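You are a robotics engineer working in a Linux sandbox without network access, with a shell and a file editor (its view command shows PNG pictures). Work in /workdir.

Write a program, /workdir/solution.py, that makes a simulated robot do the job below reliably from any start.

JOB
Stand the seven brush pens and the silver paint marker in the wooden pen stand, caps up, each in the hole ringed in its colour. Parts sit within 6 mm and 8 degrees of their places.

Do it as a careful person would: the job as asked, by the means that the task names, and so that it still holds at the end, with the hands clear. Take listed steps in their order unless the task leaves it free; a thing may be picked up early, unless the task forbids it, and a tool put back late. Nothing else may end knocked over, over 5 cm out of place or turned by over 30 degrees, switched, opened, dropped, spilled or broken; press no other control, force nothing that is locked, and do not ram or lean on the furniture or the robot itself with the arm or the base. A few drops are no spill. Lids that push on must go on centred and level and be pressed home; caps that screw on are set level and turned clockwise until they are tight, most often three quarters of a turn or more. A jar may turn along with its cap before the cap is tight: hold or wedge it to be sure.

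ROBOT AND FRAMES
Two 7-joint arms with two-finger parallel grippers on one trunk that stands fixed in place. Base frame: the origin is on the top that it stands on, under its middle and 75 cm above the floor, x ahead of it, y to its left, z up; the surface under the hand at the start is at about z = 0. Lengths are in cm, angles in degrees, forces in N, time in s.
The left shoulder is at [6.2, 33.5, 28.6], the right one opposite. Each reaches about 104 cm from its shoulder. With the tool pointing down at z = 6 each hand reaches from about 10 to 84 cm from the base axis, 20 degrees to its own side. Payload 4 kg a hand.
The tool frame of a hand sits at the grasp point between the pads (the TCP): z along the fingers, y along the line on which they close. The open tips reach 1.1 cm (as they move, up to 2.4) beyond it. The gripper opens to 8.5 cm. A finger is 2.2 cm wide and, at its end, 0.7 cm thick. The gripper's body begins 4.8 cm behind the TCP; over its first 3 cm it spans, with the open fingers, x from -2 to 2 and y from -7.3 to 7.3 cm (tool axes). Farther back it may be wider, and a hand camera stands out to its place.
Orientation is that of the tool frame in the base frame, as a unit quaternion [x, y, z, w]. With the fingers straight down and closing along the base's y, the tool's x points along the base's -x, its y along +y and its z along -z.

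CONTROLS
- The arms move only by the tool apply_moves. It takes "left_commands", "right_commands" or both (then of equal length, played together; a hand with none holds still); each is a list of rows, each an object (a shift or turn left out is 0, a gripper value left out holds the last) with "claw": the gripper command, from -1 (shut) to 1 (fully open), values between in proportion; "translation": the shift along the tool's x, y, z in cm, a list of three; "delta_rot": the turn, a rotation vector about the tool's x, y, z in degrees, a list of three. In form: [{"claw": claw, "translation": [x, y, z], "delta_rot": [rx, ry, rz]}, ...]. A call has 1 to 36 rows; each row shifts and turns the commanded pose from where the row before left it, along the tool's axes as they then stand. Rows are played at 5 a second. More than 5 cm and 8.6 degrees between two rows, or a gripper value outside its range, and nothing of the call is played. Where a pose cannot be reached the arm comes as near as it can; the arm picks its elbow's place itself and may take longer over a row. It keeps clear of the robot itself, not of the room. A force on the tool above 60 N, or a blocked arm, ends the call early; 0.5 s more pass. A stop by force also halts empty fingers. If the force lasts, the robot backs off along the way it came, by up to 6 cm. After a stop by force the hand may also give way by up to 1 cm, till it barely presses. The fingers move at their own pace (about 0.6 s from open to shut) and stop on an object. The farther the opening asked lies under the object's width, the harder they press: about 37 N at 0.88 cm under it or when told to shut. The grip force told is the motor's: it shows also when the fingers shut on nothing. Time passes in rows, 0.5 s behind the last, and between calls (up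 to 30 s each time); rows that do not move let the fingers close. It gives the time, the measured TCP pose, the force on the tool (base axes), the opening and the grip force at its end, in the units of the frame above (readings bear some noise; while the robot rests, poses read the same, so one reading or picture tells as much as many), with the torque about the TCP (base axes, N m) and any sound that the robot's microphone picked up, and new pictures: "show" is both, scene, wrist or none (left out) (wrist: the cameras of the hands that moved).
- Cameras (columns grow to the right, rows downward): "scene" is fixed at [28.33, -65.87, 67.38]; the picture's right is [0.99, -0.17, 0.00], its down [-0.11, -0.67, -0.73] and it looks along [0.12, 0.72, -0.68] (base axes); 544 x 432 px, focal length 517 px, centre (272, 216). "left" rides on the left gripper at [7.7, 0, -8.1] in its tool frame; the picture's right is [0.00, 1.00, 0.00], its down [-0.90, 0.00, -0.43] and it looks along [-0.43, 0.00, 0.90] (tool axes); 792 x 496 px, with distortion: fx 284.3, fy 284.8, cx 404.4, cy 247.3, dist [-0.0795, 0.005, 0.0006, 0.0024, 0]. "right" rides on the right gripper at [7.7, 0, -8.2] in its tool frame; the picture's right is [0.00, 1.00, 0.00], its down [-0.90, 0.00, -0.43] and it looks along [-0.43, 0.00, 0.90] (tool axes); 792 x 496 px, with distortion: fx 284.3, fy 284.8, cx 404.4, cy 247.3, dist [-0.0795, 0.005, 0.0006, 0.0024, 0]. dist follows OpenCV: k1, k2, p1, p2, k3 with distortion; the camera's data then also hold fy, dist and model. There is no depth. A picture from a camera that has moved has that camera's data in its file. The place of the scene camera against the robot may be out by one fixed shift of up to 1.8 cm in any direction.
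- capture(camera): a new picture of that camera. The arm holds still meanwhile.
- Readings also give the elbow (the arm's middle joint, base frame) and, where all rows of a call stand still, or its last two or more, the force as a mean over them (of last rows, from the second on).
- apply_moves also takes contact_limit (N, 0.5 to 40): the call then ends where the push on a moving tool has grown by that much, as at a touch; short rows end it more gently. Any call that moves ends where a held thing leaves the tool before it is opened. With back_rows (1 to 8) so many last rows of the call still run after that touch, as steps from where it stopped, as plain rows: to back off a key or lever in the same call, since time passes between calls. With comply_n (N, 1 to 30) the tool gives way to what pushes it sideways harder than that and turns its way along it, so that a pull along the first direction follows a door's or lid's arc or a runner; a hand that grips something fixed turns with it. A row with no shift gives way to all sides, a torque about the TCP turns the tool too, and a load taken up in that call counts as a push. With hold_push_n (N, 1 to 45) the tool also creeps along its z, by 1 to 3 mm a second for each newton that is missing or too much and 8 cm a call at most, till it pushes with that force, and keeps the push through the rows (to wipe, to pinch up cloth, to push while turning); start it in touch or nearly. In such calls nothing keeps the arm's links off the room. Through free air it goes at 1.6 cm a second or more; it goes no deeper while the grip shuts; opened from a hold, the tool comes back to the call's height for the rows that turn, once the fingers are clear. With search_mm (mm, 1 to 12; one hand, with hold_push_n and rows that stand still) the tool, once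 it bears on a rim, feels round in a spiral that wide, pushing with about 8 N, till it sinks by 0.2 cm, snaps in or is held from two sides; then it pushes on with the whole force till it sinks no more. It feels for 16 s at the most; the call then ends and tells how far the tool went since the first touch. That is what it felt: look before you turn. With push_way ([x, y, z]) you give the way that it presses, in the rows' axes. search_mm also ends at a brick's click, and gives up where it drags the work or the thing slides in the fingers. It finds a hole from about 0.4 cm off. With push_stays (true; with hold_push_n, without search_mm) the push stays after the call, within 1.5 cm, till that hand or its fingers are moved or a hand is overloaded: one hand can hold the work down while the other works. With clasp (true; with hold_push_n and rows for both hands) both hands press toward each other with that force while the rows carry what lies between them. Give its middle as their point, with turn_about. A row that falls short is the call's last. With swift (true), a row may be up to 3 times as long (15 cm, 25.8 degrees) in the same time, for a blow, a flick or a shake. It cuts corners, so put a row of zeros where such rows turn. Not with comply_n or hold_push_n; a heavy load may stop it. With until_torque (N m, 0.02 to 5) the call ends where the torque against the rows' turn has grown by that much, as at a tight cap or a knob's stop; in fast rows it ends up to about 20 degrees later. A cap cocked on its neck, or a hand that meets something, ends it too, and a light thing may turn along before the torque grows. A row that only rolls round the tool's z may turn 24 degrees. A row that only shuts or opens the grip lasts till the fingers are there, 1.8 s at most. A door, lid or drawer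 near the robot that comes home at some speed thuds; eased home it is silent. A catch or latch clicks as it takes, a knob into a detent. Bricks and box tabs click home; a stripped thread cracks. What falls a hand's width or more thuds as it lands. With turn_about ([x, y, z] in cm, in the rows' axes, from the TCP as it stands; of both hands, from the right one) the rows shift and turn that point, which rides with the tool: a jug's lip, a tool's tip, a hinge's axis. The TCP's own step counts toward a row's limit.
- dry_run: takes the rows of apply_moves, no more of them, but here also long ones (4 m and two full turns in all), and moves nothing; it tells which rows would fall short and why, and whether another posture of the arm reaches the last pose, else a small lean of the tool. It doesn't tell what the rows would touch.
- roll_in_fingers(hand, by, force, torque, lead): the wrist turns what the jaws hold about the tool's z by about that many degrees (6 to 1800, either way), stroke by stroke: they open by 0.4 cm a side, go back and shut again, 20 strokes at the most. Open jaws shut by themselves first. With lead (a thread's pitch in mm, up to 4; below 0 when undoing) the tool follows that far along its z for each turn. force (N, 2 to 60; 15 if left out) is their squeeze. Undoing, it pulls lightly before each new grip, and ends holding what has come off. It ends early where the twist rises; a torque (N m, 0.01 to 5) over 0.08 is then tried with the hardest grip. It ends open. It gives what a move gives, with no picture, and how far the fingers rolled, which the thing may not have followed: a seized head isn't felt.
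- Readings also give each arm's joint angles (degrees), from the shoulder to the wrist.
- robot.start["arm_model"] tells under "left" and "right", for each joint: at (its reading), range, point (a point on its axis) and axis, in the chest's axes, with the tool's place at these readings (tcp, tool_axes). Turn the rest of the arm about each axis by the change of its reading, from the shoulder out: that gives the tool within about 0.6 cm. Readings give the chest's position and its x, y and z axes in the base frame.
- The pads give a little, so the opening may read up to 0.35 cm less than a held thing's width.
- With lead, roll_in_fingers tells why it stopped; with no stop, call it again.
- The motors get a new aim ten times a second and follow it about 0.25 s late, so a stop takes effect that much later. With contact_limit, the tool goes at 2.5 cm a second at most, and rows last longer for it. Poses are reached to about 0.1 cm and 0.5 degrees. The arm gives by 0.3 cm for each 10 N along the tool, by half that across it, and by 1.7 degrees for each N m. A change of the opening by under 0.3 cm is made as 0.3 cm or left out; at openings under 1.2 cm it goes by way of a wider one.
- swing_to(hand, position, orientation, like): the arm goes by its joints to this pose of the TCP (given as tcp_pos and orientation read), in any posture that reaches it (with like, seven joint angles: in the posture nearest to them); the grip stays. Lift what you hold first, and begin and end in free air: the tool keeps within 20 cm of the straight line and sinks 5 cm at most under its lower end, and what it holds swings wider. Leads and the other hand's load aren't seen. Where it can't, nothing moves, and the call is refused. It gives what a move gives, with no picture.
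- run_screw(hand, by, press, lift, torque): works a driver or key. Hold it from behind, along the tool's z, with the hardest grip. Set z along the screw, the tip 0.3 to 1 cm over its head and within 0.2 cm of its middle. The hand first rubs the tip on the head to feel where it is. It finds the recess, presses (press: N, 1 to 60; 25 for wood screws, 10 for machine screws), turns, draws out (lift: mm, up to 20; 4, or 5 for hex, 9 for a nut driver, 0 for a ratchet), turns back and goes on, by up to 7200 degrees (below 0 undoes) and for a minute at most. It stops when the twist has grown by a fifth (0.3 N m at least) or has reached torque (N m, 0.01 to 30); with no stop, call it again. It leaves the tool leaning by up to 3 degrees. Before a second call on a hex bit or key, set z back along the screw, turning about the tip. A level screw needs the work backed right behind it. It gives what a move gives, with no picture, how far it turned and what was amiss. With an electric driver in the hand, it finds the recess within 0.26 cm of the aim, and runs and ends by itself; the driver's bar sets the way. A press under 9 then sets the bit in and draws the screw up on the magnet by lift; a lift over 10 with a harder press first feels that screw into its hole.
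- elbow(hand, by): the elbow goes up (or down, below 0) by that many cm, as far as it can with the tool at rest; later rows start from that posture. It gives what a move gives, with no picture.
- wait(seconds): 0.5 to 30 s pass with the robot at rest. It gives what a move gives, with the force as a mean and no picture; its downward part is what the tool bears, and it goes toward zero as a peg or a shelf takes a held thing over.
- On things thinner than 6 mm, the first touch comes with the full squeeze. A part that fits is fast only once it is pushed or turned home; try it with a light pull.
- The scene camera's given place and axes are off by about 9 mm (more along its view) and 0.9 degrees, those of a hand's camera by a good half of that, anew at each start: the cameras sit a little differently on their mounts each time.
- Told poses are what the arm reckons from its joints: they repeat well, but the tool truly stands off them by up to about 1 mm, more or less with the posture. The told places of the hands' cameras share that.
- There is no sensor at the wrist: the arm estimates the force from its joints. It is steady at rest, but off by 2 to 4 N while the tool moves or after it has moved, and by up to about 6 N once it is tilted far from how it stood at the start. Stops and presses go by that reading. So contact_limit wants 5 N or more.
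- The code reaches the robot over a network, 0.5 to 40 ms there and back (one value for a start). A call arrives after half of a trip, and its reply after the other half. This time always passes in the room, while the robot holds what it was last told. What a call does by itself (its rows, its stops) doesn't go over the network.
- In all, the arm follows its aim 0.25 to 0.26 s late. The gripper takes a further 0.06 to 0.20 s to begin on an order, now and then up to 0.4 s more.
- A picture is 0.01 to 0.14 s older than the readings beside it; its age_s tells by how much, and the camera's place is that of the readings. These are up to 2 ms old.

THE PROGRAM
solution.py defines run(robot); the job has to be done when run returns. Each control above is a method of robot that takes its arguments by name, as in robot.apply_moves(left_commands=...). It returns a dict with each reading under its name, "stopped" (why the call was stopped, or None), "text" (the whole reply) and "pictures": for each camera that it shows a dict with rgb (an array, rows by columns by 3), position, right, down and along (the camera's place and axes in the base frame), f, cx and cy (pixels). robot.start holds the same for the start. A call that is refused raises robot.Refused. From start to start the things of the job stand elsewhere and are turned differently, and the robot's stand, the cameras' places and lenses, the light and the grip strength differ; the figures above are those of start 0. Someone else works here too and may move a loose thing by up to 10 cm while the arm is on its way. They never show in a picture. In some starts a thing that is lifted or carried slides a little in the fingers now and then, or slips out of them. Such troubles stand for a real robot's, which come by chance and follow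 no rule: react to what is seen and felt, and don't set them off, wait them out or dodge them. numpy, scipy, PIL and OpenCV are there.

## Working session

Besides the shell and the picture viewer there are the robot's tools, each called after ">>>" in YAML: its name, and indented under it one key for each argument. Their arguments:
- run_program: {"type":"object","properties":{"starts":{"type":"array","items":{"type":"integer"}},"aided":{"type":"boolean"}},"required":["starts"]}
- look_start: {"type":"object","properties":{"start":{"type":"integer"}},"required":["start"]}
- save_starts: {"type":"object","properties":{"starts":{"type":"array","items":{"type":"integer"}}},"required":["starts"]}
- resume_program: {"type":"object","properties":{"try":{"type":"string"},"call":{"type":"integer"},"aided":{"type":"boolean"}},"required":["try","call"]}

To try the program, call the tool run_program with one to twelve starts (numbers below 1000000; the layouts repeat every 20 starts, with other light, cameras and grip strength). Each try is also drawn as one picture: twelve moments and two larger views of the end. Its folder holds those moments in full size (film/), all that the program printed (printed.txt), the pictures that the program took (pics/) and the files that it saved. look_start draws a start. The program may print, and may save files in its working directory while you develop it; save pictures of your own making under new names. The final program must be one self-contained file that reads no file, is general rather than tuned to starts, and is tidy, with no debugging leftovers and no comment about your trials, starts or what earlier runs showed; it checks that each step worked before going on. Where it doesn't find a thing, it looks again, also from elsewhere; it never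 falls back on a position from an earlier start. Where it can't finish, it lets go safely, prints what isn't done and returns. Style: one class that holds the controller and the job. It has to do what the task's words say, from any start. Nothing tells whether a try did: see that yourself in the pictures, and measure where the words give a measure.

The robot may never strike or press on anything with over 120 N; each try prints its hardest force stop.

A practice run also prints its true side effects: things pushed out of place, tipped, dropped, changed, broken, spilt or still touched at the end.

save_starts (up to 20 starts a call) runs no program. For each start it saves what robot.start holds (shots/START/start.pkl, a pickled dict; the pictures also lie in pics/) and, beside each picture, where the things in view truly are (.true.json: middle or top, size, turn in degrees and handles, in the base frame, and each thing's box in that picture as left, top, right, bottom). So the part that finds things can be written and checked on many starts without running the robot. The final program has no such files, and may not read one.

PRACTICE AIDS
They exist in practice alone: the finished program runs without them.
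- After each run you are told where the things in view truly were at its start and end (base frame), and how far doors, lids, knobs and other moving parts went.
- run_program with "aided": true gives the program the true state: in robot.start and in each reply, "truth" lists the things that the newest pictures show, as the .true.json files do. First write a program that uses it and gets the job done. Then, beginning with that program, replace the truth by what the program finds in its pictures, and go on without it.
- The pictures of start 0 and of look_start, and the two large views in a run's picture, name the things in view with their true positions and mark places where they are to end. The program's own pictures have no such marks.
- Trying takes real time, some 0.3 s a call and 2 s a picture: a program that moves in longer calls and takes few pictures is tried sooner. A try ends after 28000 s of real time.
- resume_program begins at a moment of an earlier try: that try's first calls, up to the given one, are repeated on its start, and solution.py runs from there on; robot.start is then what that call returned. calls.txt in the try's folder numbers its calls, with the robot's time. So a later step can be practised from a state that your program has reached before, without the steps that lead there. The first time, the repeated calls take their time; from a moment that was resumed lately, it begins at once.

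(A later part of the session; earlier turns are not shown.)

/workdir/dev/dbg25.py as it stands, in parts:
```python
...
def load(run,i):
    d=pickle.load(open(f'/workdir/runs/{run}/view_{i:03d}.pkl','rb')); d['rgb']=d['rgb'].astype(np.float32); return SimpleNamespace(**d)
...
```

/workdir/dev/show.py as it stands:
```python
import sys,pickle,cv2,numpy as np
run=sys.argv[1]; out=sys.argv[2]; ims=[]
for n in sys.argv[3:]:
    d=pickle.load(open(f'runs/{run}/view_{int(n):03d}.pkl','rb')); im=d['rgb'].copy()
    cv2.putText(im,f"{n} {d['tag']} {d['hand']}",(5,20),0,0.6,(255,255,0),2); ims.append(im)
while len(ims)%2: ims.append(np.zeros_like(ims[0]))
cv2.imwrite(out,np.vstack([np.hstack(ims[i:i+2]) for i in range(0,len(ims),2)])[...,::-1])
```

>>> run_program:
  starts: [73120,5581,908342,44063,1284,670205,31906,8147,250008,99129,412350,7771]
  aided: true

```text
start 73120: the program ran to its end; ended at 428 s after 187 calls; force stops 0; side effects: none; picture: runs/018_start73120/film.png
truly, at the start (base frame, cm): sky blue brush pen middle [30.8, 17.5, 0.6], turned -127.0 degrees; paint marker middle [29.6, 8.2, 0.6], turned -112.0 degrees; red brush pen middle [25.8, 5.6, 0.6], turned -99.0 degrees; orange brush pen middle [37.6, -4.6, 0.6], turned 161.0 degrees; lime brush pen middle [34.9, -2.3, 0.6], turned 175.0 degrees; yellow brush pen middle [26.9, -17.2, 0.6], turned -73.0 degrees; navy brush pen middle [28.8, -20.1, 0.6], turned -65.0 degrees; pink brush pen middle [33.4, -28.7, 0.6], turned -62.0 degrees; pen pot middle [50.0, 22.0, 4.9], turned -90.0 degrees; orange pen cap middle [36.0, -9.5, 0.7], turned 161.0 degrees; navy pen cap middle [33.5, -17.9, 0.7], turned -65.0 degrees; dish of blue paint middle [55.0, -18.0, 1.5],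 turned -90.0 degrees; yellow pen cap middle [31.8, -15.7, 0.7], turned -73.0 degrees; lime pen cap middle [34.6, -7.4, 0.6], turned 175.0 degrees; sky blue pen cap middle [35.0, 14.5, 0.6], turned -126.0 degrees; pink pen cap middle [37.9, -26.3, 0.7], turned -62.0 degrees
truly, at the end (base frame, cm): sky blue brush pen middle [45.1, 10.2, 7.1], turned -104.0 degrees; paint marker middle [45.0, 6.0, 6.9], turned -60.0 degrees; red brush pen middle [45.0, 1.8, 7.1], turned -58.0 degrees; orange brush pen middle [44.9, -2.0, 7.1], turned -74.0 degrees; lime brush pen middle [45.0, -6.0, 7.1], turned -118.0 degrees; yellow brush pen middle [45.1, -10.0, 7.1], turned -74.0 degrees; navy brush pen middle [45.1, -14.0, 7.1], turned -89.0 degrees; pink brush pen middle [44.7, -18.0, 7.1], turned -87.0 degrees; orange pen cap middle [44.8, -2.0, 12.3], turned -74.0 degrees; lime pen cap middle [45.1, -5.9, 12.3], turned -118.0 degrees; red pen cap middle [45.1, 1.6, 12.3], turned -58.0 degrees; yellow pen cap middle [45.0, -10.0, 12.3], turned -74.0 degrees; navy pen cap middle [45.0, -13.9, 12.3], turned -89.0 degrees; paint marker cap middle [45.0, 6.1, 12.6], turned -60.0 degrees; pink pen cap middle [44.5, -18.1, 12.3], turned -87.0 degrees; sky blue pen cap middle [45.2, 10.5, 12.3], turned -104.0 degrees
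truly, parts that move: dial turns from 0 (shut) to 355 (open) degrees: 0 at the start, 0 to 0 on the way, 0 at the end
All eight pens stand in their holes.
 425.4

start 5581: the program ran to its end; ended at 385 s after 181 calls; force stops 0; side effects: none; picture: runs/018_start5581/film.png
truly, at the start (base frame, cm): sky blue brush pen middle [39.0, 21.3, 0.6], turned -88.0 degrees; paint marker middle [34.6, 13.2, 0.6], turned -112.0 degrees; red brush pen middle [30.8, 10.6, 0.6], turned -99.0 degrees; orange brush pen middle [42.1, -0.5, 0.6], turned 164.0 degrees; lime brush pen middle [39.9, 2.7, 0.6], turned 175.0 degrees; yellow brush pen middle [31.9, -12.2, 0.6], turned -73.0 degrees; navy brush pen middle [41.9, -23.6, 0.6], turned -66.0 degrees; pink brush pen middle [33.5, -17.6, 0.6], turned -66.0 degrees; pink pen cap middle [38.2, -15.5, 0.7], turned -66.0 degrees; navy pen cap middle [46.5, -21.4, 0.7], turned -66.0 degrees; yellow pen cap middle [36.8, -10.7, 0.7], turned -73.0 degrees; orange pen cap middle [40.8, -5.4, 0.7], turned 164.0 degrees; lime pen cap middle [39.6, -2.4, 0.6], turned 175.0 degrees; dish of yellow paint middle [59.0, -25.5, 1.5], turned -90.0 degrees; sky blue pen cap middle [44.1, 21.6, 0.6], turned -88.0 degrees; dish of blue paint middle [60.0, -13.0, 1.5], turned -90.0 degrees
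truly, at the end (base frame, cm): sky blue brush pen middle [49.7, 15.2, 7.1], turned -60.0 degrees; paint marker middle [50.0, 11.0, 6.9], turned -105.0 degrees; red brush pen middle [50.3, 7.2, 7.1], turned -121.0 degrees; orange brush pen middle [50.0, 3.0, 7.1], turned -120.0 degrees; lime brush pen middle [49.9, -0.8, 7.1], turned -119.0 degrees; yellow brush pen middle [49.9, -5.2, 7.1], turned -59.0 degrees; navy brush pen middle [49.8, -9.2, 7.1], turned -60.0 degrees; pink brush pen middle [50.1, -12.7, 7.1], turned -58.0 degrees; lime pen cap middle [49.8, -0.5, 12.3], turned -119.0 degrees; orange pen cap middle [49.9, 3.1, 12.3], turned -120.0 degrees; yellow pen cap middle [49.7, -5.4, 12.3], turned -59.0 degrees; red pen cap middle [50.6, 7.3, 12.3], turned -121.0 degrees; navy pen cap middle [49.6, -9.3, 12.3], turned -60.0 degrees; paint marker cap middle [50.0, 11.1, 12.6], turned -105.0 degrees; sky blue pen cap middle [49.4, 15.4, 12.2], turned -60.0 degrees; pink pen cap middle [50.2, -12.5, 12.3], turned -58.0 degrees
truly, parts that move: dial turns from 0 (shut) to 355 (open) degrees: 0 at the start, 0 to 0 on the way, 0 at the end
All eight pens stand in their holes.
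 383.0

start 908342: the program ran to its end; ended at 389 s after 183 calls; force stops 0; side effects: none; picture: runs/018_start908342/film.png
truly, at the start (base frame, cm): sky blue brush pen middle [35.6, 20.6, 0.6], turned -112.0 degrees; paint marker middle [34.6, 13.2, 0.6], turned -112.0 degrees; red brush pen middle [30.8, 10.6, 0.6], turned -99.0 degrees; orange brush pen middle [42.1, -0.5, 0.6], turned 164.0 degrees; lime brush pen middle [39.9, 2.7, 0.6], turned 175.0 degrees; yellow brush pen middle [25.7, -10.2, 0.6], turned -94.0 degrees; navy brush pen middle [44.1, -24.4, 0.6], turned -59.0 degrees; pink brush pen middle [28.2, -18.1, 0.6], turned -92.0 degrees; sky blue pen cap middle [40.4, 18.8, 0.6], turned -112.0 degrees; pen pot middle [55.0, 27.0, 4.9], turned -90.0 degrees; paint marker cap middle [39.9, 11.1, 0.6], turned -112.0 degrees; dial middle [49.0, 40.0, 4.8], turned to 0.0 degrees (shut 0.0, open 355.0); red pen cap middle [35.9, 9.6, 0.6], turned -99.0 degrees; navy pen cap middle [48.5, -21.7, 0.7], turned -59.0 degrees; pink pen cap middle [33.4, -18.3, 0.7], turned -92.0 degrees; orange pen cap middle [40.8, -5.4, 0.7], turned 164.0 degrees
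truly, at the end (base frame, cm): sky blue brush pen middle [50.0, 15.0, 7.1], turned -120.0 degrees; paint marker middle [50.0, 11.0, 6.9], turned -105.0 degrees; red brush pen middle [50.0, 7.0, 7.1], turned -121.0 degrees; orange brush pen middle [49.8, 2.8, 7.1], turned -120.0 degrees; lime brush pen middle [49.9, -0.8, 7.1], turned -120.0 degrees; yellow brush pen middle [50.0, -5.0, 7.1], turned -60.0 degrees; navy brush pen middle [50.0, -8.9, 7.1], turned -61.0 degrees; pink brush pen middle [49.7, -13.0, 7.1], turned -57.0 degrees; yellow pen cap middle [49.9, -4.9, 12.3], turned -60.0 degrees; lime pen cap middle [49.8, -0.6, 12.3], turned -120.0 degrees; navy pen cap middle [49.9, -8.9, 12.3], turned -61.0 degrees; orange pen cap middle [49.7, 2.6, 12.3], turned -120.0 degrees; pink pen cap middle [49.5, -13.1, 12.3], turned -57.0 degrees; red pen cap middle [50.0, 6.9, 12.3], turned -121.0 degrees; paint marker cap middle [50.0, 11.1, 12.6], turned -105.0 degrees; sky blue pen cap middle [50.0, 15.1, 12.3], turned -120.0 degrees
truly, parts that move: dial turns from 0 (shut) to 355 (open) degrees: 0 at the start, 0 to 0 on the way, 0 at the end
All eight pens stand in their holes.
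 387.0

start 44063: the program ran to its end; ended at 462 s after 217 calls; force stops 0; side effects: none; picture: runs/018_start44063/film.png
truly, at the start (base frame, cm): sky blue brush pen middle [29.7, 24.8, 0.6], turned -102.0 degrees; paint marker middle [29.6, 18.2, 0.6], turned -112.0 degrees; red brush pen middle [22.5, 15.9, 0.6], turned -94.0 degrees; orange brush pen middle [37.1, 4.5, 0.6], turned 164.0 degrees; lime brush pen middle [34.9, 7.7, 0.6], turned 175.0 degrees; yellow brush pen middle [26.9, -7.2, 0.6], turned -73.0 degrees; navy brush pen middle [37.7, -20.0, 0.6], turned -98.0 degrees; pink brush pen middle [27.8, -12.6, 0.6], turned -67.0 degrees; orange pen cap middle [35.8, -0.4, 0.7], turned 164.0 degrees; yellow pen cap middle [31.8, -5.7, 0.7], turned -73.0 degrees; pink pen cap middle [32.5, -10.6, 0.7], turned -67.0 degrees; lime pen cap middle [34.6, 2.6, 0.6], turned 175.0 degrees; pen pot middle [50.0, 32.0, 4.9], turned -90.0 degrees; sky blue pen cap middle [34.7, 23.9, 0.6], turned -102.0 degrees; drawing marker middle [25.4, 2.8, 0.6], turned -79.0 degrees; cartoon sheet middle [27.0, 5.0, 0.0], its own corners [[20.3, 13.1, 0.0], [20.4, -3.6, 0.0], [33.8, -3.1, 0.0], [33.5, 13.6, 0.0]], 100% lying open
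truly, at the end (base frame, cm): sky blue brush pen middle [45.0, 20.0, 7.1], turned -74.0 degrees; paint marker middle [52.8, 15.7, 2.6], turned -91.0 degrees; red brush pen middle [45.0, 12.0, 7.1], turned -89.0 degrees; orange brush pen middle [45.0, 8.0, 7.1], turned -105.0 degrees; lime brush pen middle [44.7, 3.8, 7.1], turned -103.0 degrees; yellow brush pen middle [45.0, 0.0, 7.1], turned -60.0 degrees; navy brush pen middle [44.9, -4.0, 7.1], turned -119.0 degrees; pink brush pen middle [45.3, -8.1, 7.1], turned -75.0 degrees; red pen cap middle [45.0, 11.8, 12.3], turned -89.0 degrees; orange pen cap middle [45.0, 8.1, 12.3], turned -105.0 degrees; lime pen cap middle [44.4, 3.8, 12.3], turned -103.0 degrees; sky blue pen cap middle [45.0, 20.1, 12.3], turned -74.0 degrees; yellow pen cap middle [45.0, 0.0, 12.3], turned -60.0 degrees; navy pen cap middle [44.9, -3.9, 12.3], turned -119.0 degrees; pink pen cap middle [45.6, -8.2, 12.3], turned -75.0 degrees; cartoon sheet middle [27.4, 5.0, 0.0], its own corners [[20.9, 13.2, 0.0], [20.6, -3.4, 0.0], [34.0, -3.2, 0.0], [34.0, 13.5, 0.0]], 100% lying open
truly, parts that move: dial turns from 0 (shut) to 355 (open) degrees: 0 at the start, 0 to 0 on the way, 0 at the end
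All eight pens stand in their holes.
 460.1

start 1284: the program ran to its end; ended at 492 s after 221 calls; force stops 0; side effects: none; picture: runs/018_start1284/film.png
truly, at the start (base frame, cm): sky blue brush pen middle [28.8, 6.1, 0.6], turned -115.0 degrees; paint marker middle [31.4, 10.8, 0.6], turned -132.0 degrees; red brush pen middle [25.8, 0.6, 0.6], turned -99.0 degrees; orange brush pen middle [37.1, -10.5, 0.6], turned 164.0 degrees; lime brush pen middle [34.9, -7.3, 0.6], turned 175.0 degrees; yellow brush pen middle [38.2, -32.6, 0.6], turned -83.0 degrees; navy brush pen middle [28.8, -25.1, 0.6], turned -66.0 degrees; pink brush pen middle [28.5, -27.6, 0.6], turned -66.0 degrees; sky blue pen cap middle [33.5, 4.0, 0.6], turned -115.0 degrees; paint marker cap middle [35.6, 7.1, 0.6], turned -132.0 degrees; red pen cap middle [30.9, -0.3, 0.6], turned -99.0 degrees; pen pot middle [50.0, 17.0, 4.9], turned -90.0 degrees; lime pen cap middle [34.6, -12.4, 0.6], turned 175.0 degrees; cartoon sheet middle [27.0, -10.0, 0.0], its own corners [[20.3, -1.9, 0.0], [20.4, -18.6, 0.0], [33.8, -18.1, 0.0], [33.5, -1.4, 0.0]], 100% lying open; orange pen cap middle [35.8, -15.4, 0.7], turned 164.0 degrees; drawing marker middle [25.4, -12.2, 0.6], turned -79.0 degrees
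truly, at the end (base frame, cm): sky blue brush pen middle [45.0, 5.0, 7.1], turned -105.0 degrees; paint marker middle [45.0, 1.0, 6.9], turned -120.0 degrees; red brush pen middle [45.0, -3.0, 7.1], turned -119.0 degrees; orange brush pen middle [44.9, -7.1, 7.1], turned -74.0 degrees; lime brush pen middle [45.2, -10.9, 7.1], turned -89.0 degrees; yellow brush pen middle [45.0, -15.0, 7.1], turned -120.0 degrees; navy brush pen middle [44.8, -18.8, 7.1], turned -102.0 degrees; pink brush pen middle [45.0, -23.1, 7.1], turned -21.0 degrees; red pen cap middle [45.0, -3.0, 12.3], turned -119.0 degrees; orange pen cap middle [44.8, -7.0, 12.3], turned -74.0 degrees; paint marker cap middle [45.0, 1.1, 12.6], turned -120.0 degrees; lime pen cap middle [45.5, -10.7, 12.3], turned -89.0 degrees; sky blue pen cap middle [45.1, 5.1, 12.3], turned -105.0 degrees; yellow pen cap middle [45.0, -14.9, 12.3], turned -120.0 degrees; navy pen cap middle [44.6, -18.5, 12.3], turned -102.0 degrees; pink pen cap middle [45.1, -23.2, 12.3], turned -21.0 degrees
truly, parts that move: dial turns from 0 (shut) to 355 (open) degrees: 0 at the start, 0 to 0 on the way, 0 at the end
Trouble: the pink pen isn't where it was.
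All eight pens stand in their holes.
 490.2

start 670205: the program ran to its end; ended at 388 s after 181 calls; force stops 0; side effects: none; picture: runs/018_start670205/film.png
truly, at the start (base frame, cm): sky blue brush pen middle [38.7, 23.1, 0.6], turned -119.0 degrees; paint marker middle [34.6, 18.2, 0.6], turned -112.0 degrees; red brush pen middle [30.8, 15.6, 0.6], turned -99.0 degrees; orange brush pen middle [42.1, 4.5, 0.6], turned 164.0 degrees; lime brush pen middle [39.9, 7.7, 0.6], turned 175.0 degrees; yellow brush pen middle [31.9, -7.2, 0.6], turned -73.0 degrees; navy brush pen middle [33.8, -10.1, 0.6], turned -66.0 degrees; pink brush pen middle [41.9, -17.1, 0.6], turned -77.0 degrees; pink pen cap middle [46.9, -16.0, 0.7], turned -77.0 degrees; navy pen cap middle [38.5, -7.9, 0.7], turned -66.0 degrees; pen pot middle [55.0, 32.0, 4.9], turned -90.0 degrees; yellow pen cap middle [36.8, -5.7, 0.7], turned -73.0 degrees; orange pen cap middle [40.8, -0.4, 0.7], turned 164.0 degrees; lime pen cap middle [39.6, 2.6, 0.6], turned 175.0 degrees; dial middle [49.0, 45.0, 4.8], turned to 0.0 degrees (shut 0.0, open 355.0); sky blue pen cap middle [43.3, 20.7, 0.6], turned -119.0 degrees
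truly, at the end (base frame, cm): sky blue brush pen middle [50.0, 19.9, 7.1], turned -89.0 degrees; paint marker middle [50.0, 16.0, 6.9], turned -120.0 degrees; red brush pen middle [50.0, 12.0, 7.1], turned -120.0 degrees; orange brush pen middle [50.0, 8.0, 7.1], turned -120.0 degrees; lime brush pen middle [49.8, 4.2, 7.1], turned -120.0 degrees; yellow brush pen middle [50.0, 0.3, 7.1], turned -58.0 degrees; navy brush pen middle [50.0, -3.9, 7.1], turned -58.0 degrees; pink brush pen middle [49.9, -8.1, 7.1], turned -59.0 degrees; lime pen cap middle [49.7, 4.5, 12.3], turned -120.0 degrees; orange pen cap middle [50.0, 8.1, 12.3], turned -120.0 degrees; yellow pen cap middle [49.9, 0.5, 12.3], turned -58.0 degrees; red pen cap middle [49.9, 11.9, 12.3], turned -120.0 degrees; navy pen cap middle [50.0, -3.9, 12.3], turned -58.0 degrees; paint marker cap middle [50.1, 16.0, 12.6], turned -120.0 degrees; sky blue pen cap middle [50.0, 20.0, 12.3], turned -89.0 degrees; pink pen cap middle [49.9, -8.2, 12.3], turned -59.0 degrees
truly, parts that move: dial turns from 0 (shut) to 355 (open) degrees: 0 at the start, 0 to 0 on the way, 0 at the end
All eight pens stand in their holes.
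 385.7

start 31906: the program ran to its end; ended at 442 s after 186 calls; force stops 0; side effects: none; picture: runs/018_start31906/film.png
truly, at the start (base frame, cm): sky blue brush pen middle [28.8, 6.1, 0.6], turned -115.0 degrees; paint marker middle [29.6, 3.2, 0.6], turned -112.0 degrees; red brush pen middle [25.8, 0.6, 0.6], turned -99.0 degrees; orange brush pen middle [37.1, -10.5, 0.6], turned 164.0 degrees; lime brush pen middle [34.9, -7.3, 0.6], turned 175.0 degrees; yellow brush pen middle [26.9, -22.2, 0.6], turned -73.0 degrees; navy brush pen middle [35.4, -31.1, 0.6], turned -43.0 degrees; pink brush pen middle [23.5, -28.9, 0.6], turned -89.0 degrees; lid middle [57.0, -62.0, 21.0], turned -90.0 degrees; pen pot middle [50.0, 17.0, 4.9], turned -90.0 degrees; paint marker cap middle [34.9, 1.1, 0.6], turned -112.0 degrees; sky blue pen cap middle [33.5, 4.0, 0.6], turned -115.0 degrees; rinsing glass middle [52.0, -49.0, 4.6], turned -90.0 degrees; red pen cap middle [30.9, -0.3, 0.6], turned -99.0 degrees; dish of yellow paint middle [54.0, -35.5, 1.5], turned -90.0 degrees; water bottle middle [57.0, -62.0, 10.7], turned -90.0 degrees
truly, at the end (base frame, cm): sky blue brush pen middle [45.0, 5.0, 7.1], turned -104.0 degrees; paint marker middle [45.0, 1.0, 6.9], turned -122.0 degrees; red brush pen middle [44.9, -3.0, 7.1], turned -119.0 degrees; orange brush pen middle [45.0, -7.0, 7.1], turned -75.0 degrees; lime brush pen middle [45.0, -11.0, 7.1], turned -90.0 degrees; yellow brush pen middle [45.0, -14.9, 7.1], turned -89.0 degrees; navy brush pen middle [45.0, -18.9, 7.1], turned -105.0 degrees; pink brush pen middle [44.9, -23.0, 7.1], turned -105.0 degrees; red pen cap middle [44.9, -3.1, 12.3], turned -119.0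 degrees; orange pen cap middle [44.9, -6.9, 12.3], turned -75.0 degrees; paint marker cap middle [45.0, 1.0, 12.6], turned -122.0 degrees; lime pen cap middle [45.0, -10.9, 12.3], turned -90.0 degrees; sky blue pen cap middle [45.0, 5.0, 12.3], turned -104.0 degrees; yellow pen cap middle [44.9, -14.8, 12.3], turned -89.0 degrees; navy pen cap middle [45.0, -18.9, 12.3], turned -105.0 degrees; pink pen cap middle [44.9, -23.0, 12.3], turned -105.0 degrees
truly, parts that move: dial turns from 0 (shut) to 355 (open) degrees: 0 at the start, 0 to 0 on the way, 0 at the end
All eight pens stand in their holes.
 439.4

start 8147: the program ran to its end; ended at 389 s after 185 calls; force stops 0; side effects: none; picture: runs/018_start8147/film.png
truly, at the start (base frame, cm): sky blue brush pen middle [33.9, 16.1, 0.6], turned -115.0 degrees; paint marker middle [35.3, 20.5, 0.6], turned -107.0 degrees; red brush pen middle [29.3, 9.7, 0.6], turned -88.0 degrees; orange brush pen middle [42.1, -0.5, 0.6], turned 164.0 degrees; lime brush pen middle [39.9, 2.7, 0.6], turned 175.0 degrees; yellow brush pen middle [31.9, -12.2, 0.6], turned -73.0 degrees; navy brush pen middle [33.8, -15.1, 0.6], turned -66.0 degrees; pink brush pen middle [40.2, -23.3, 0.6], turned -48.0 degrees; paint marker cap middle [40.8, 18.9, 0.6], turned -107.0 degrees; sky blue pen cap middle [38.6, 14.0, 0.6], turned -115.0 degrees; pen pot middle [55.0, 27.0, 4.9], turned -90.0 degrees; yellow pen cap middle [36.8, -10.7, 0.7], turned -73.0 degrees; red pen cap middle [34.4, 9.8, 0.6], turned -88.0 degrees; navy pen cap middle [38.5, -12.9, 0.7], turned -66.0 degrees; orange pen cap middle [40.8, -5.4, 0.7], turned 164.0 degrees; lime pen cap middle [39.6, -2.4, 0.6], turned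 175.0 degrees
truly, at the end (base frame, cm): sky blue brush pen middle [49.6, 15.1, 7.1], turned -120.0 degrees; paint marker middle [50.0, 11.0, 6.9], turned -121.0 degrees; red brush pen middle [50.0, 7.1, 7.1], turned -121.0 degrees; orange brush pen middle [50.0, 3.0, 7.1], turned -122.0 degrees; lime brush pen middle [50.0, -1.0, 7.1], turned -120.0 degrees; yellow brush pen middle [50.0, -5.0, 7.1], turned -60.0 degrees; navy brush pen middle [50.0, -9.0, 7.1], turned -75.0 degrees; pink brush pen middle [50.0, -13.0, 7.1], turned -60.0 degrees; orange pen cap middle [50.0, 3.1, 12.3], turned -122.0 degrees; lime pen cap middle [50.1, -0.9, 12.3], turned -120.0 degrees; yellow pen cap middle [49.9, -5.0, 12.3], turned -60.0 degrees; red pen cap middle [50.0, 7.0, 12.3], turned -121.0 degrees; navy pen cap middle [49.9, -8.9, 12.3], turned -75.0 degrees; paint marker cap middle [50.0, 11.1, 12.6], turned -121.0 degrees; sky blue pen cap middle [49.3, 15.2, 12.2], turned -120.0 degrees; pink pen cap middle [49.9, -13.0, 12.3], turned -60.0 degrees
truly, parts that move: dial turns from 0 (shut) to 355 (open) degrees: 0 at the start, 0 to 0 on the way, 0 at the end
All eight pens stand in their holes.
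 387.0

start 250008: the program ran to its end; ended at 444 s after 192 calls; force stops 0; side effects: none; picture: runs/018_start250008/film.png
truly, at the start (base frame, cm): sky blue brush pen middle [34.7, 21.9, 0.6], turned -130.0 degrees; paint marker middle [34.6, 13.2, 0.6], turned -112.0 degrees; red brush pen middle [29.4, 9.9, 0.6], turned -92.0 degrees; orange brush pen middle [41.8, -0.1, 0.6], turned 168.0 degrees; lime brush pen middle [39.9, 2.7, 0.6], turned 175.0 degrees; yellow brush pen middle [31.9, -12.2, 0.6], turned -73.0 degrees; navy brush pen middle [33.8, -15.1, 0.6], turned -66.0 degrees; pink brush pen middle [38.8, -23.6, 0.6], turned -76.0 degrees; sky blue pen cap middle [38.7, 18.6, 0.6], turned -130.0 degrees; pen pot middle [55.0, 27.0, 4.9], turned -90.0 degrees; dial middle [49.0, 40.0, 4.8], turned to 0.0 degrees (shut 0.0, open 355.0); navy pen cap middle [38.5, -12.9, 0.7], turned -66.0 degrees; pink pen cap middle [43.9, -22.4, 0.7], turned -76.0 degrees; yellow pen cap middle [36.8, -10.7, 0.7], turned -73.0 degrees; paint marker cap middle [39.9, 11.1, 0.6], turned -112.0 degrees; orange pen cap middle [40.9, -5.2, 0.7], turned 168.0 degrees
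truly, at the end (base frame, cm): sky blue brush pen middle [50.1, 15.0, 7.1], turned -89.0 degrees; paint marker middle [50.0, 11.0, 6.9], turned -105.0 degrees; red brush pen middle [49.7, 7.0, 7.1], turned -120.0 degrees; orange brush pen middle [50.1, 3.0, 7.1], turned -88.0 degrees; lime brush pen middle [50.0, -1.0, 7.1], turned -119.0 degrees; yellow brush pen middle [49.9, -5.3, 7.1], turned -56.0 degrees; navy brush pen middle [49.9, -9.2, 7.1], turned -58.0 degrees; pink brush pen middle [50.0, -13.0, 7.1], turned -87.0 degrees; lime pen cap middle [50.1, -0.9, 12.3], turned -119.0 degrees; orange pen cap middle [50.0, 3.0, 12.3], turned -88.0 degrees; red pen cap middle [49.5, 6.8, 12.3], turned -120.0 degrees; yellow pen cap middle [49.7, -5.5, 12.3], turned -56.0 degrees; navy pen cap middle [49.7, -9.4, 12.3], turned -58.0 degrees; paint marker cap middle [50.0, 11.1, 12.6], turned -105.0 degrees; pink pen cap middle [49.9, -13.1, 12.3], turned -87.0 degrees; sky blue pen cap middle [50.1, 15.1, 12.3], turned -89.0 degrees
truly, parts that move: dial turns from 0 (shut) to 355 (open) degrees: 0 at the start, 0 to 0 on the way, 0 at the end
All eight pens stand in their holes.
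 441.5

start 99129: the program ran to its end; ended at 465 s after 195 calls; force stops 0; side effects: none; picture: runs/018_start99129/film.png
truly, at the start (base frame, cm): sky blue brush pen middle [33.0, 17.7, 0.6], turned -104.0 degrees; paint marker middle [29.6, 8.2, 0.6], turned -112.0 degrees; red brush pen middle [25.7, 5.5, 0.6], turned -100.0 degrees; orange brush pen middle [37.1, -5.5, 0.6], turned 164.0 degrees; lime brush pen middle [34.9, -2.3, 0.6], turned 175.0 degrees; yellow brush pen middle [26.9, -17.2, 0.6], turned -73.0 degrees; navy brush pen middle [28.8, -20.1, 0.6], turned -66.0 degrees; pink brush pen middle [29.2, -28.7, 0.6], turned -52.0 degrees; dish of blue paint middle [55.0, -18.0, 1.5], turned -90.0 degrees; dish of yellow paint middle [54.0, -30.5, 1.5], turned -90.0 degrees; navy pen cap middle [33.5, -17.9, 0.7], turned -66.0 degrees; pink pen cap middle [33.2, -25.6, 0.7], turned -52.0 degrees; orange pen cap middle [35.8, -10.4, 0.7], turned 164.0 degrees; yellow pen cap middle [31.8, -15.7, 0.7], turned -73.0 degrees; pen pot middle [50.0, 22.0, 4.9], turned -90.0 degrees; rinsing glass middle [52.0, -44.0, 4.6], turned -90.0 degrees
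truly, at the end (base frame, cm): sky blue brush pen middle [45.2, 10.2, 7.1], turned -104.0 degrees; paint marker middle [45.0, 5.9, 6.9], turned -105.0 degrees; red brush pen middle [45.0, 2.0, 7.1], turned -59.0 degrees; orange brush pen middle [44.8, -2.2, 7.1], turned -74.0 degrees; lime brush pen middle [45.0, -6.0, 7.1], turned -119.0 degrees; yellow brush pen middle [45.1, -10.2, 7.1], turned -73.0 degrees; navy brush pen middle [45.0, -14.0, 7.1], turned -90.0 degrees; pink brush pen middle [44.8, -18.1, 7.1], turned -86.0 degrees; orange pen cap middle [44.6, -2.4, 12.3], turned -74.0 degrees; lime pen cap middle [45.1, -5.9, 12.3], turned -119.0 degrees; red pen cap middle [45.1, 1.9, 12.3], turned -59.0 degrees; yellow pen cap middle [45.2, -10.4, 12.3], turned -73.0 degrees; navy pen cap middle [44.9, -13.9, 12.3], turned -90.0 degrees; paint marker cap middle [45.0, 6.0, 12.6], turned -105.0 degrees; pink pen cap middle [44.5, -18.2, 12.3], turned -86.0 degrees; sky blue pen cap middle [45.3, 10.6, 12.2], turned -104.0 degrees
truly, parts that move: dial turns from 0 (shut) to 355 (open) degrees: 0 at the start, 0 to 0 on the way, 0 at the end
All eight pens stand in their holes.
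 462.3

start 412350: the program ran to its end; ended at 429 s after 198 calls; force stops 0; side effects: none; picture: runs/018_start412350/film.png
truly, at the start (base frame, cm): sky blue brush pen middle [30.4, 17.4, 0.6], turned -114.0 degrees; paint marker middle [34.6, 13.2, 0.6], turned -112.0 degrees; red brush pen middle [30.8, 10.6, 0.6], turned -99.0 degrees; orange brush pen middle [42.5, 0.7, 0.6], turned 168.0 degrees; lime brush pen middle [39.9, 2.7, 0.6], turned 175.0 degrees; yellow brush pen middle [31.9, -12.2, 0.6], turned -73.0 degrees; navy brush pen middle [33.8, -15.1, 0.6], turned -65.0 degrees; pink brush pen middle [36.9, -24.2, 0.6], turned -56.0 degrees; pen pot middle [55.0, 27.0, 4.9], turned -90.0 degrees; sky blue pen cap middle [35.1, 15.4, 0.6], turned -114.0 degrees; orange pen cap middle [41.5, -4.4, 0.7], turned 168.0 degrees; paint marker cap middle [39.9, 11.1, 0.6], turned -112.0 degrees; navy pen cap middle [38.5, -12.9, 0.7], turned -65.0 degrees; yellow pen cap middle [36.8, -10.7, 0.7], turned -73.0 degrees; lime pen cap middle [39.6, -2.4, 0.6], turned 175.0 degrees; red pen cap middle [35.9, 9.7, 0.6], turned -99.0 degrees
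truly, at the end (base frame, cm): sky blue brush pen middle [50.0, 15.3, 7.1], turned -180.0 degrees; paint marker middle [50.0, 11.0, 6.9], turned -106.0 degrees; red brush pen middle [49.8, 7.0, 7.1], turned -119.0 degrees; orange brush pen middle [49.8, 3.1, 7.1], turned -89.0 degrees; lime brush pen middle [50.1, -0.7, 7.1], turned -119.0 degrees; yellow brush pen middle [50.0, -4.9, 7.1], turned -60.0 degrees; navy brush pen middle [49.9, -9.0, 7.1], turned -59.0 degrees; pink brush pen middle [50.0, -12.9, 7.1], turned -59.0 degrees; yellow pen cap middle [49.9, -4.9, 12.3], turned -60.0 degrees; navy pen cap middle [49.8, -9.0, 12.3], turned -59.0 degrees; lime pen cap middle [50.1, -0.4, 12.3], turned -119.0 degrees; orange pen cap middle [49.6, 3.2, 12.3], turned -89.0 degrees; pink pen cap middle [50.0, -13.0, 12.3], turned -59.0 degrees; red pen cap middle [49.5, 6.9, 12.3], turned -119.0 degrees; paint marker cap middle [50.1, 11.0, 12.6], turned -106.0 degrees; drawing marker middle [30.9, -2.1, 0.6], turned -80.0 degrees
truly, parts that move: dial turns from 0 (shut) to 355 (open) degrees: 0 at the start, 0 to 0 on the way, 0 at the end
Trouble: the sky blue pen isn't where it was.
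All eight pens stand in their holes.
 426.4

start 7771: the program ran to its end; ended at 40 s after 23 calls; force stops 0; side effects: none; picture: runs/018_start7771/film.png
truly, at the start (base frame, cm): sky blue brush pen middle [36.2, 32.6, 0.6], turned -122.0 degrees; paint marker middle [34.6, 23.2, 0.6], turned -112.0 degrees; red brush pen middle [30.8, 20.6, 0.6], turned -99.0 degrees; orange brush pen middle [42.5, 7.9, 0.6], turned 171.0 degrees; lime brush pen middle [39.9, 12.7, 0.6], turned 175.0 degrees; yellow brush pen middle [31.9, -2.2, 0.6], turned -73.0 degrees; navy brush pen middle [33.8, -5.1, 0.6], turned -66.0 degrees; pink brush pen middle [33.1, -13.3, 0.6], turned -55.0 degrees; pen pot middle [55.0, 37.0, 4.9], turned -90.0 degrees; sky blue pen cap middle [40.6, 29.9, 0.6], turned -122.0 degrees; dial middle [49.0, 50.0, 4.8], turned to 0.0 degrees (shut 0.0, open 355.0); paint marker cap middle [39.9, 21.1, 0.6], turned -112.0 degrees; red pen cap middle [35.9, 19.6, 0.6], turned -99.0 degrees; kitchen timer middle [49.0, 50.0, 1.7], turned -80.0 degrees; yellow pen cap middle [36.8, -0.7, 0.7], turned -73.0 degrees; navy pen cap middle [38.5, -2.9, 0.7], turned -66.0 degrees
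truly, at the end (base frame, cm): sky blue brush pen middle [36.2, 32.6, 0.6], turned -122.0 degrees; paint marker middle [34.6, 23.2, 0.6], turned -112.0 degrees; red brush pen middle [30.8, 20.6, 0.6], turned -99.0 degrees; orange brush pen middle [42.5, 7.9, 0.6], turned 171.0 degrees; lime brush pen middle [39.9, 12.7, 0.6], turned 175.0 degrees; yellow brush pen middle [31.9, -2.2, 0.6], turned -73.0 degrees; navy brush pen middle [33.8, -5.1, 0.6], turned -66.0 degrees; pink brush pen middle [33.1, -13.3, 0.6], turned -55.0 degrees; lime pen cap middle [39.6, 7.6, 0.6], turned 175.0 degrees; orange pen cap middle [41.7, 2.8, 0.7], turned 171.0 degrees; paint marker cap middle [39.9, 21.1, 0.6], turned -112.0 degrees; dish of blue paint middle [60.0, -3.0, 1.5], turned -90.0 degrees; red pen cap middle [35.9, 19.6, 0.6], turned -99.0 degrees; yellow pen cap middle [36.8, -0.7, 0.7], turned -73.0 degrees; navy pen cap middle [38.5, -2.9, 0.7], turned -66.0 degrees; cartoon sheet middle [32.0, 10.0, 0.0], its own corners [[25.3, 18.1, 0.0], [25.4, 1.4, 0.0], [38.8, 1.9, 0.0], [38.5, 18.6, 0.0]], 100% lying open
truly, parts that move: dial turns from 0 (shut) to 355 (open) degrees: 0 at the start, 0 to 0 on the way, 0 at the end
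Trouble: no clear posture for the right arm.
Not done, not in the stand: pink, navy, yellow, lime, orange, red, silver, sky blue.
Troubl
```

```bash
cd /workdir; cut -c1-230 runs/018_start44063/log.txt | grep -n -A32 "PEN silver" | head -70; tail -12 runs/018_start44063/log.txt | cut -c1-200; cat runs/018_start7771/log.txt
```

```text
13: 109.2 PEN silver
14- 109.2   pick right lean 25 grasp 8.2 cost 161 [ 29.83  18.13   0.58 338.9    0.  ]
15- 112.6     pick v 18 silver score 0.85 moved [ 0.01 -0.03  0.    0.25  0.  ] err [-0.13  0.04 -0.02] truth ([29.6, 18.2, 0.6], -22.0, 90)
16- 128.7     gauge v 19 q 0.81 tail shift [-0.32 -0.    0.21] tilt 2.0 err [-0.16  0.03 -0.03] 1
17- 132.4     stop short by [0.04 0.1  4.18] F [-5.6, -0.3, -0.6] w 1.12 stopped in row 7 (right hand): the force on the tool changed
18- 133.5     gauge v 20 q 0.82 tail shift [-0.5   0.   -0.15] tilt 1.6 err [-0.48  0.05 -0.14] 2
19- 137.2     stop short by [-0.01  0.01  4.05] F [-1.9, 1.6, -0.8] w 1.12 stopped in row 8 (right hand): the force on the tool changed
20- 138.4     gauge v 21 q 0.66 tail shift [-0.03  0.    0.  ] tilt 0.1 err [-0.45  0.01 -0.17] 2
21- 142.1     stop short by [-0.04 -0.    4.05] F [-3.2, 0.6, -0.9] w 1.12 stopped in row 8 (right hand): the force on the tool changed
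22- 143.3     gauge v 22 q 0.81 tail shift [-0.85 -0.   -0.14] tilt 2.6 err [-1.07 -0.04 -0.34] 3
23- 147.1     stop short by [0.01 0.04 3.87] F [-2.9, -0.8, 0.2] w 1.12 stopped in row 9 (right hand): the force on the tool changed
24- 148.3     gauge v 23 q 0.80 tail shift [-0.89 -0.   -0.2 ] tilt 3.0 err [-1.52  0.06 -0.57] 4
25- 152.4     stop short by [-0.04  0.01  3.56] F [-3.7, -0.6, -1.4] w 1.12 stopped in row 10 (right hand): the force on the tool change
26- 170.9     gauge v 24 q 0.81 tail shift [-1.    0.02 -0.21] tilt 2.1 err [-2.33  0.11 -1.01] 9
27- 177.9     let go, tail at [45.01 15.7   0.03]
28- 191.0     stands v 25 silver score 0.37 moved [-0.   -0.76 -0.    0.   12.68] err [-7.82 -0.36  4.31] truth ([52.8, 15.7, 2.6], -1.0, 69)
29- 193.6     stands v 26 silver score 0.50 moved [-0.   -0.22 -0.    0.   -4.05] err [-7.82  0.07  4.3 ] truth ([52.8, 15.7, 2.6], -1.0, 69)
30- 193.6 PEN sky blue
31- 193.6   pick right lean 25 grasp 8.2 cost 239 [ 30.12  24.77   0.58 349.26   0.  ]
32- 208.2     pick v 27 sky blue score 0.86 moved [ 0.08 -0.01  0.   -0.62  0.  ] err [ 0.02  0.06 -0.02] truth ([29.7, 24.8, 0.6], -12.0, 90)
33- 228.3     gauge v 28 q 0.99 tail shift [ 0.1   0.03 -0.05] tilt -0.2 err [ 0.01  0.05 -0.02] 1
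34- 235.4     stop short by [0.05 0.06 0.55] F [-3.0, -0.6, 0.0] w 1.04 stopped in row 25 (right hand): the force on the tool change
35- 235.4     let go, tail at [45.03 20.05  0.55]
36- 252.3     stands v 29 sky blue score 0.76 moved [ 0.    0.01  0.05  0.   -1.74] err [-0.02  0.01  0.05] truth ([45.0, 20.0, 7.1], 16.0, 0)
37- 252.3 PEN pink
38- 252.3   pick left lean 25 grasp 8.2 cost 148 [ 28.3  -12.38   0.58  22.64   0.  ]
39- 256.0     pick v 30 pink score 0.84 moved [0.   0.08 0.   0.76 0.  ] err [ 0.04  0.11 -0.02] truth ([27.8, -12.6, 0.6], 23.0, 90)
40- 271.5     gauge v 31 q 0.99 tail shift [-0.02 -0.01 -0.15] tilt -0.1 err [-0.02 -0.01 -0.09] 0
41- 278.5     stop short by [-0.05 -0.03  0.58] F [1.0, 1.3, 1.5] w 1.04 stopped in row 25 (left hand): the force on the tool changed
42- 278.5     let go, tail at [44.91 -8.05  0.57]
43- 285.4     stands v 32 pink score 0.67 moved [ 0.   -0.24  0.63  0.   -0.19] err [-0.32 -0.13  0.63] truth ([45.3, -8.1, 7.1], 15.0, 4)
44- 285.4 PEN yellow
45- 285.4   pick left lean 25 grasp 8.2 cost 146 [27.44 -7.08  0.58 17.83  0.  ]
 443.1     let go, tail at [45.04 12.05  0.52]
 455.7     stands v 44 red score 0.65 moved [ 0.   -0.17  0.07  0.   -1.26] err [-0.02 -0.17  0.07] truth ([45.0, 12.0, 7.1], 1.0, 0)
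 457.0     stands v 45 lime score 0.65 moved [ 0.   -0.25 -0.1   0.   -1.26] err [ 0.28 -0.05 -0.1 ] truth ([44.7, 3.8, 7.1], -13.0, 4)
 457.0     stands v 45 silver score 0.04 moved [-0.   -0.94 -0.    0.   -6.76] err [-7.82 -0.67  4.3 ] truth ([52.8, 15.7, 2.6], -1.0, 69)
 457.0     stands v 45 sky blue score 0.69 moved [ 0.    0.01  0.02  0.   -3.15] err [-0.02 -0.    0.02] truth ([45.0, 20.0, 7.1], 16.0, 0)
 457.0     stands v 45 red score 0.62 moved [ 0.   -0.16 -0.05  0.   -1.27] err [-0.02 -0.16 -0.05] truth ([45.0, 12.0, 7.1], 1.0, 0)
 457.0     stands v 45 orange score 0.63 moved [-0.   -0.1   0.16  0.   -3.01] err [-0.02 -0.12  0.16] truth ([45.0, 8.0, 7.1], -15.0, 0)
 457.0     stands v 45 pink score 0.68 moved [0.   0.1  0.65 0.   1.55] err [-0.32  0.22  0.65] truth ([45.3, -8.1, 7.1], 15.0, 4)
 457.0     stands v 45 navy score 0.61 moved [0.   0.17 0.05 0.   1.02] err [0.08 0.19 0.05] truth ([44.9, -4.0, 7.1], -29.0, 0)
 457.0     stands v 45 yellow score 0.61 moved [ 0.   -0.14  0.15  0.   -1.51] err [-0.02 -0.14  0.15] truth ([45.0, 0.0, 7.1], 30.0, 0)
 460.1     stands v 46 silver score 0.47 moved [-0.    0.05 -0.    0.   -1.22] err [-7.82  0.36  4.3 ] truth ([52.8, 15.7, 2.6], -1.0, 69)
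All eight pens stand in their holes.
Trouble: no clear posture for the right arm.
Not done, not in the stand: pink, navy, yellow, lime, orange, red, silver, sky blue.
```

```bash
cd /workdir; python dev/summ.py '018_start1284' '018_start412350' '018_start250008' '018_start99129' '018_start73120' '018_start31906' '018_start8147' '018_start5581' '018_start908342' '018_start670205'
```

```text
== 018_start1284 All eight pens stand in their holes.
 |  60.2 doubtful {'yellow'}
 yellow |  60.2 find again yellow
 yellow |  115.1 measure_pen v 21 yellow score 0.77 moved [ 0.02 -0. 0. 0.1 0. ] err [ 0.1 -0.01 -0.02] truth ([38.2, -32.6, 0.6], 7.0, 90)
 yellow |  115.1 measure_pen v 21 yellow score 0.77 moved [ 0.04 -0. -0.05 0.05 -0.16] err [ 0.12 -0.01 -0.07] truth ([38.2, -32.6, 0.6], 7.0, 90)
 yellow |  137.6 gauge v 23 q 0.75 tail shift [ 0.04 -0.02 -0.12] tilt -0.2 err [ 0.04 -0.11 -0.03] 0
 sky blue |  205.5 gauge v 29 q 0.74 tail shift [ 0.02 -0. -0.13] tilt 0.0 err [ 0.02 -0.11 -0.03] 0
 lime |  294.1 gauge v 35 q 0.75 tail shift [ 0.01 -0. -0.18] tilt -0.1 err [-0.04 0.03 -0.07] 0
 pink |  428.5 pick v 44 pink score 0.37 moved [ 0.38 -1.19 0. -3.26 0. ] err [-0.08 0.15 -0.02] truth ([28.9, -28.9, 0.6], 17.0, 90)
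 pink | Trouble: the pink pen isn't where it was.
 pink |  429.3 find again pink
 pink |  438.6 measure_pen v 46 pink score 0.69 moved [-0.01 -0.03 0. -0.32 0. ] err [ 0.03 0.03 -0.02] truth ([28.9, -28.9, 0.6], 17.0, 90)
 pink |  438.6 measure_pen v 46 pink score 0.70 moved [-0.05 -0.03 0.09 -0.32 -0.09] err [-0.01 0.02 0.08] truth ([28.9, -28.9, 0.6], 17.0, 90)
== 018_start250008 All eight pens stand in their holes.
 navy |  129.2 gauge v 16 q 0.77 tail shift [ 0.01 0.01 -0.08] tilt 0.1 err [-0.17 -0.03 -0.03] 1
 lime |  372.2 stop short by [ 0.16 -0.02 0.24] F [1.1, -1.0, 1.8] w 1.84 stopped in row 8 (right hand): the force on the tool changed
== 018_start31906 All eight pens stand in their holes.
== 018_start412350 All eight pens stand in their holes.
 navy |  82.4 gauge v 13 q 0.76 tail shift [-0.01 -0.01 0. ] tilt -0.1 err [-0.02 -0.06 0.05] 0
 silver |  338.2 stop short by [-0.01 0.02 3.43] F [0.8, 1.4, -0.2] w 1.12 stopped in row 12 (right hand): the force on the tool change
 sky blue | Trouble: the sky blue pen isn't where it was.
 sky blue |  368.7 find again sky blue
 sky blue |  379.5 measure_pen v 36 sky blue score 0.72 moved [ 0.05 -0.04 0. 0.14 0. ] err [ 0.16 -0.06 -0.02] truth ([30.5, 17.7, 0.6], -14.0, 90)
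 sky blue |  379.5 measure_pen v 36 sky blue score 0.74 moved [-0.03 -0.01 -0.18 0.06 0.05] err [ 0.08 -0.04 -0.2 ] truth ([30.5, 17.7, 0.6], -14.0, 90)
== 018_start5581 All eight pens stand in their holes.
 sky blue |  83.4 gauge v 13 q 0.74 tail shift [ 0.01 0.01 -0.08] tilt 0.0 err [ 0.06 -0.02 -0.07] 1
 navy |  118.8 gauge v 16 q 0.76 tail shift [ 0.1 0.06 -0.1 ] tilt 0.5 err [ 0.13 0.04 -0.08] 0
 pink |  194.3 gauge v 22 q 0.73 tail shift [ 0.06 0.03 -0.3 ] tilt -0.1 err [-0.02 -0.02 -0.11] 1
 lime |  329.1 gauge v 31 q 0.75 tail shift [ 0.01 -0. -0.08] tilt 0.0 err [-0.01 0. -0.01] 0
== 018_start670205 All eight pens stand in their holes.
 navy |  209.8 gauge v 22 q 0.78 tail shift [-0.07 -0.04 -0.13] tilt 0.4 err [-0.05 -0.05 -0. ] 0
 red |  278.3 gauge v 28 q 0.74 tail shift [ 0.06 -0.04 -0.07] tilt -0.2 err [ 0.01 -0.02 0.02] 0
 lime |  315.6 gauge v 31 q 0.74 tail shift [ 0.07 -0.04 -0.15] tilt -0.2 err [ 0.07 -0.09 0. ] 1
== 018_start73120 All eight pens stand in their holes.
 navy |  225.5 gauge v 22 q 0.76 tail shift [-0.04 -0. -0.07] tilt -0.2 err [-0. 0.03 -0.01] 1
== 018_start8147 All eight pens stand in their holes.
 pink |  81.1 gauge v 13 q 0.75 tail shift [ 0.08 0.04 -0.12] tilt -0.5 err [ 0.05 0.02 -0.08] 0
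 navy |  162.7 gauge v 19 q 0.76 tail shift [-0.01 -0. -0.08] tilt 0.4 err [-0.07 0.01 -0.03] 1
== 018_start908342 All eight pens stand in their holes.
 navy |  84.2 gauge v 13 q 0.75 tail shift [ 0.01 0.01 -0.08] tilt -0.2 err [ 0.14 0.09 -0.04] 0
== 018_start99129 All eight pens stand in their holes.
 navy |  163.9 gauge v 19 q 0.76 tail shift [-0.01 0. -0.08] tilt 0.0 err [-0.02 -0.06 -0.03] 1
pick [ 0.82  0.04 -0.01 -0.02] [0.06 0.11 0.09 0.  ] gauge [ 0.92  0.   -0.01 -0.02] [0.1  0.06 0.05 0.06] stands [0.47   0.5095 0.61  ]
```

```bash
cd /workdir; python - <<'E'
import pickle,cv2,numpy as np
ims=[]
for n in (19,20,21,22,23,24):
    d=pickle.load(open(f'runs/018_start44063/view_{n:03d}.pkl','rb')); im=d['rgb'][0:496,310:500].copy()
    ims.append(cv2.resize(im,None,fx=1.6,fy=1.6,interpolation=cv2.INTER_CUBIC))
cv2.imwrite('pics/g44063.png',np.hstack(ims)[...,::-1])
E
python dev/show.py 018_start44063 pics/s44063.png 25 26 45 46
```

```text
(no output)
```

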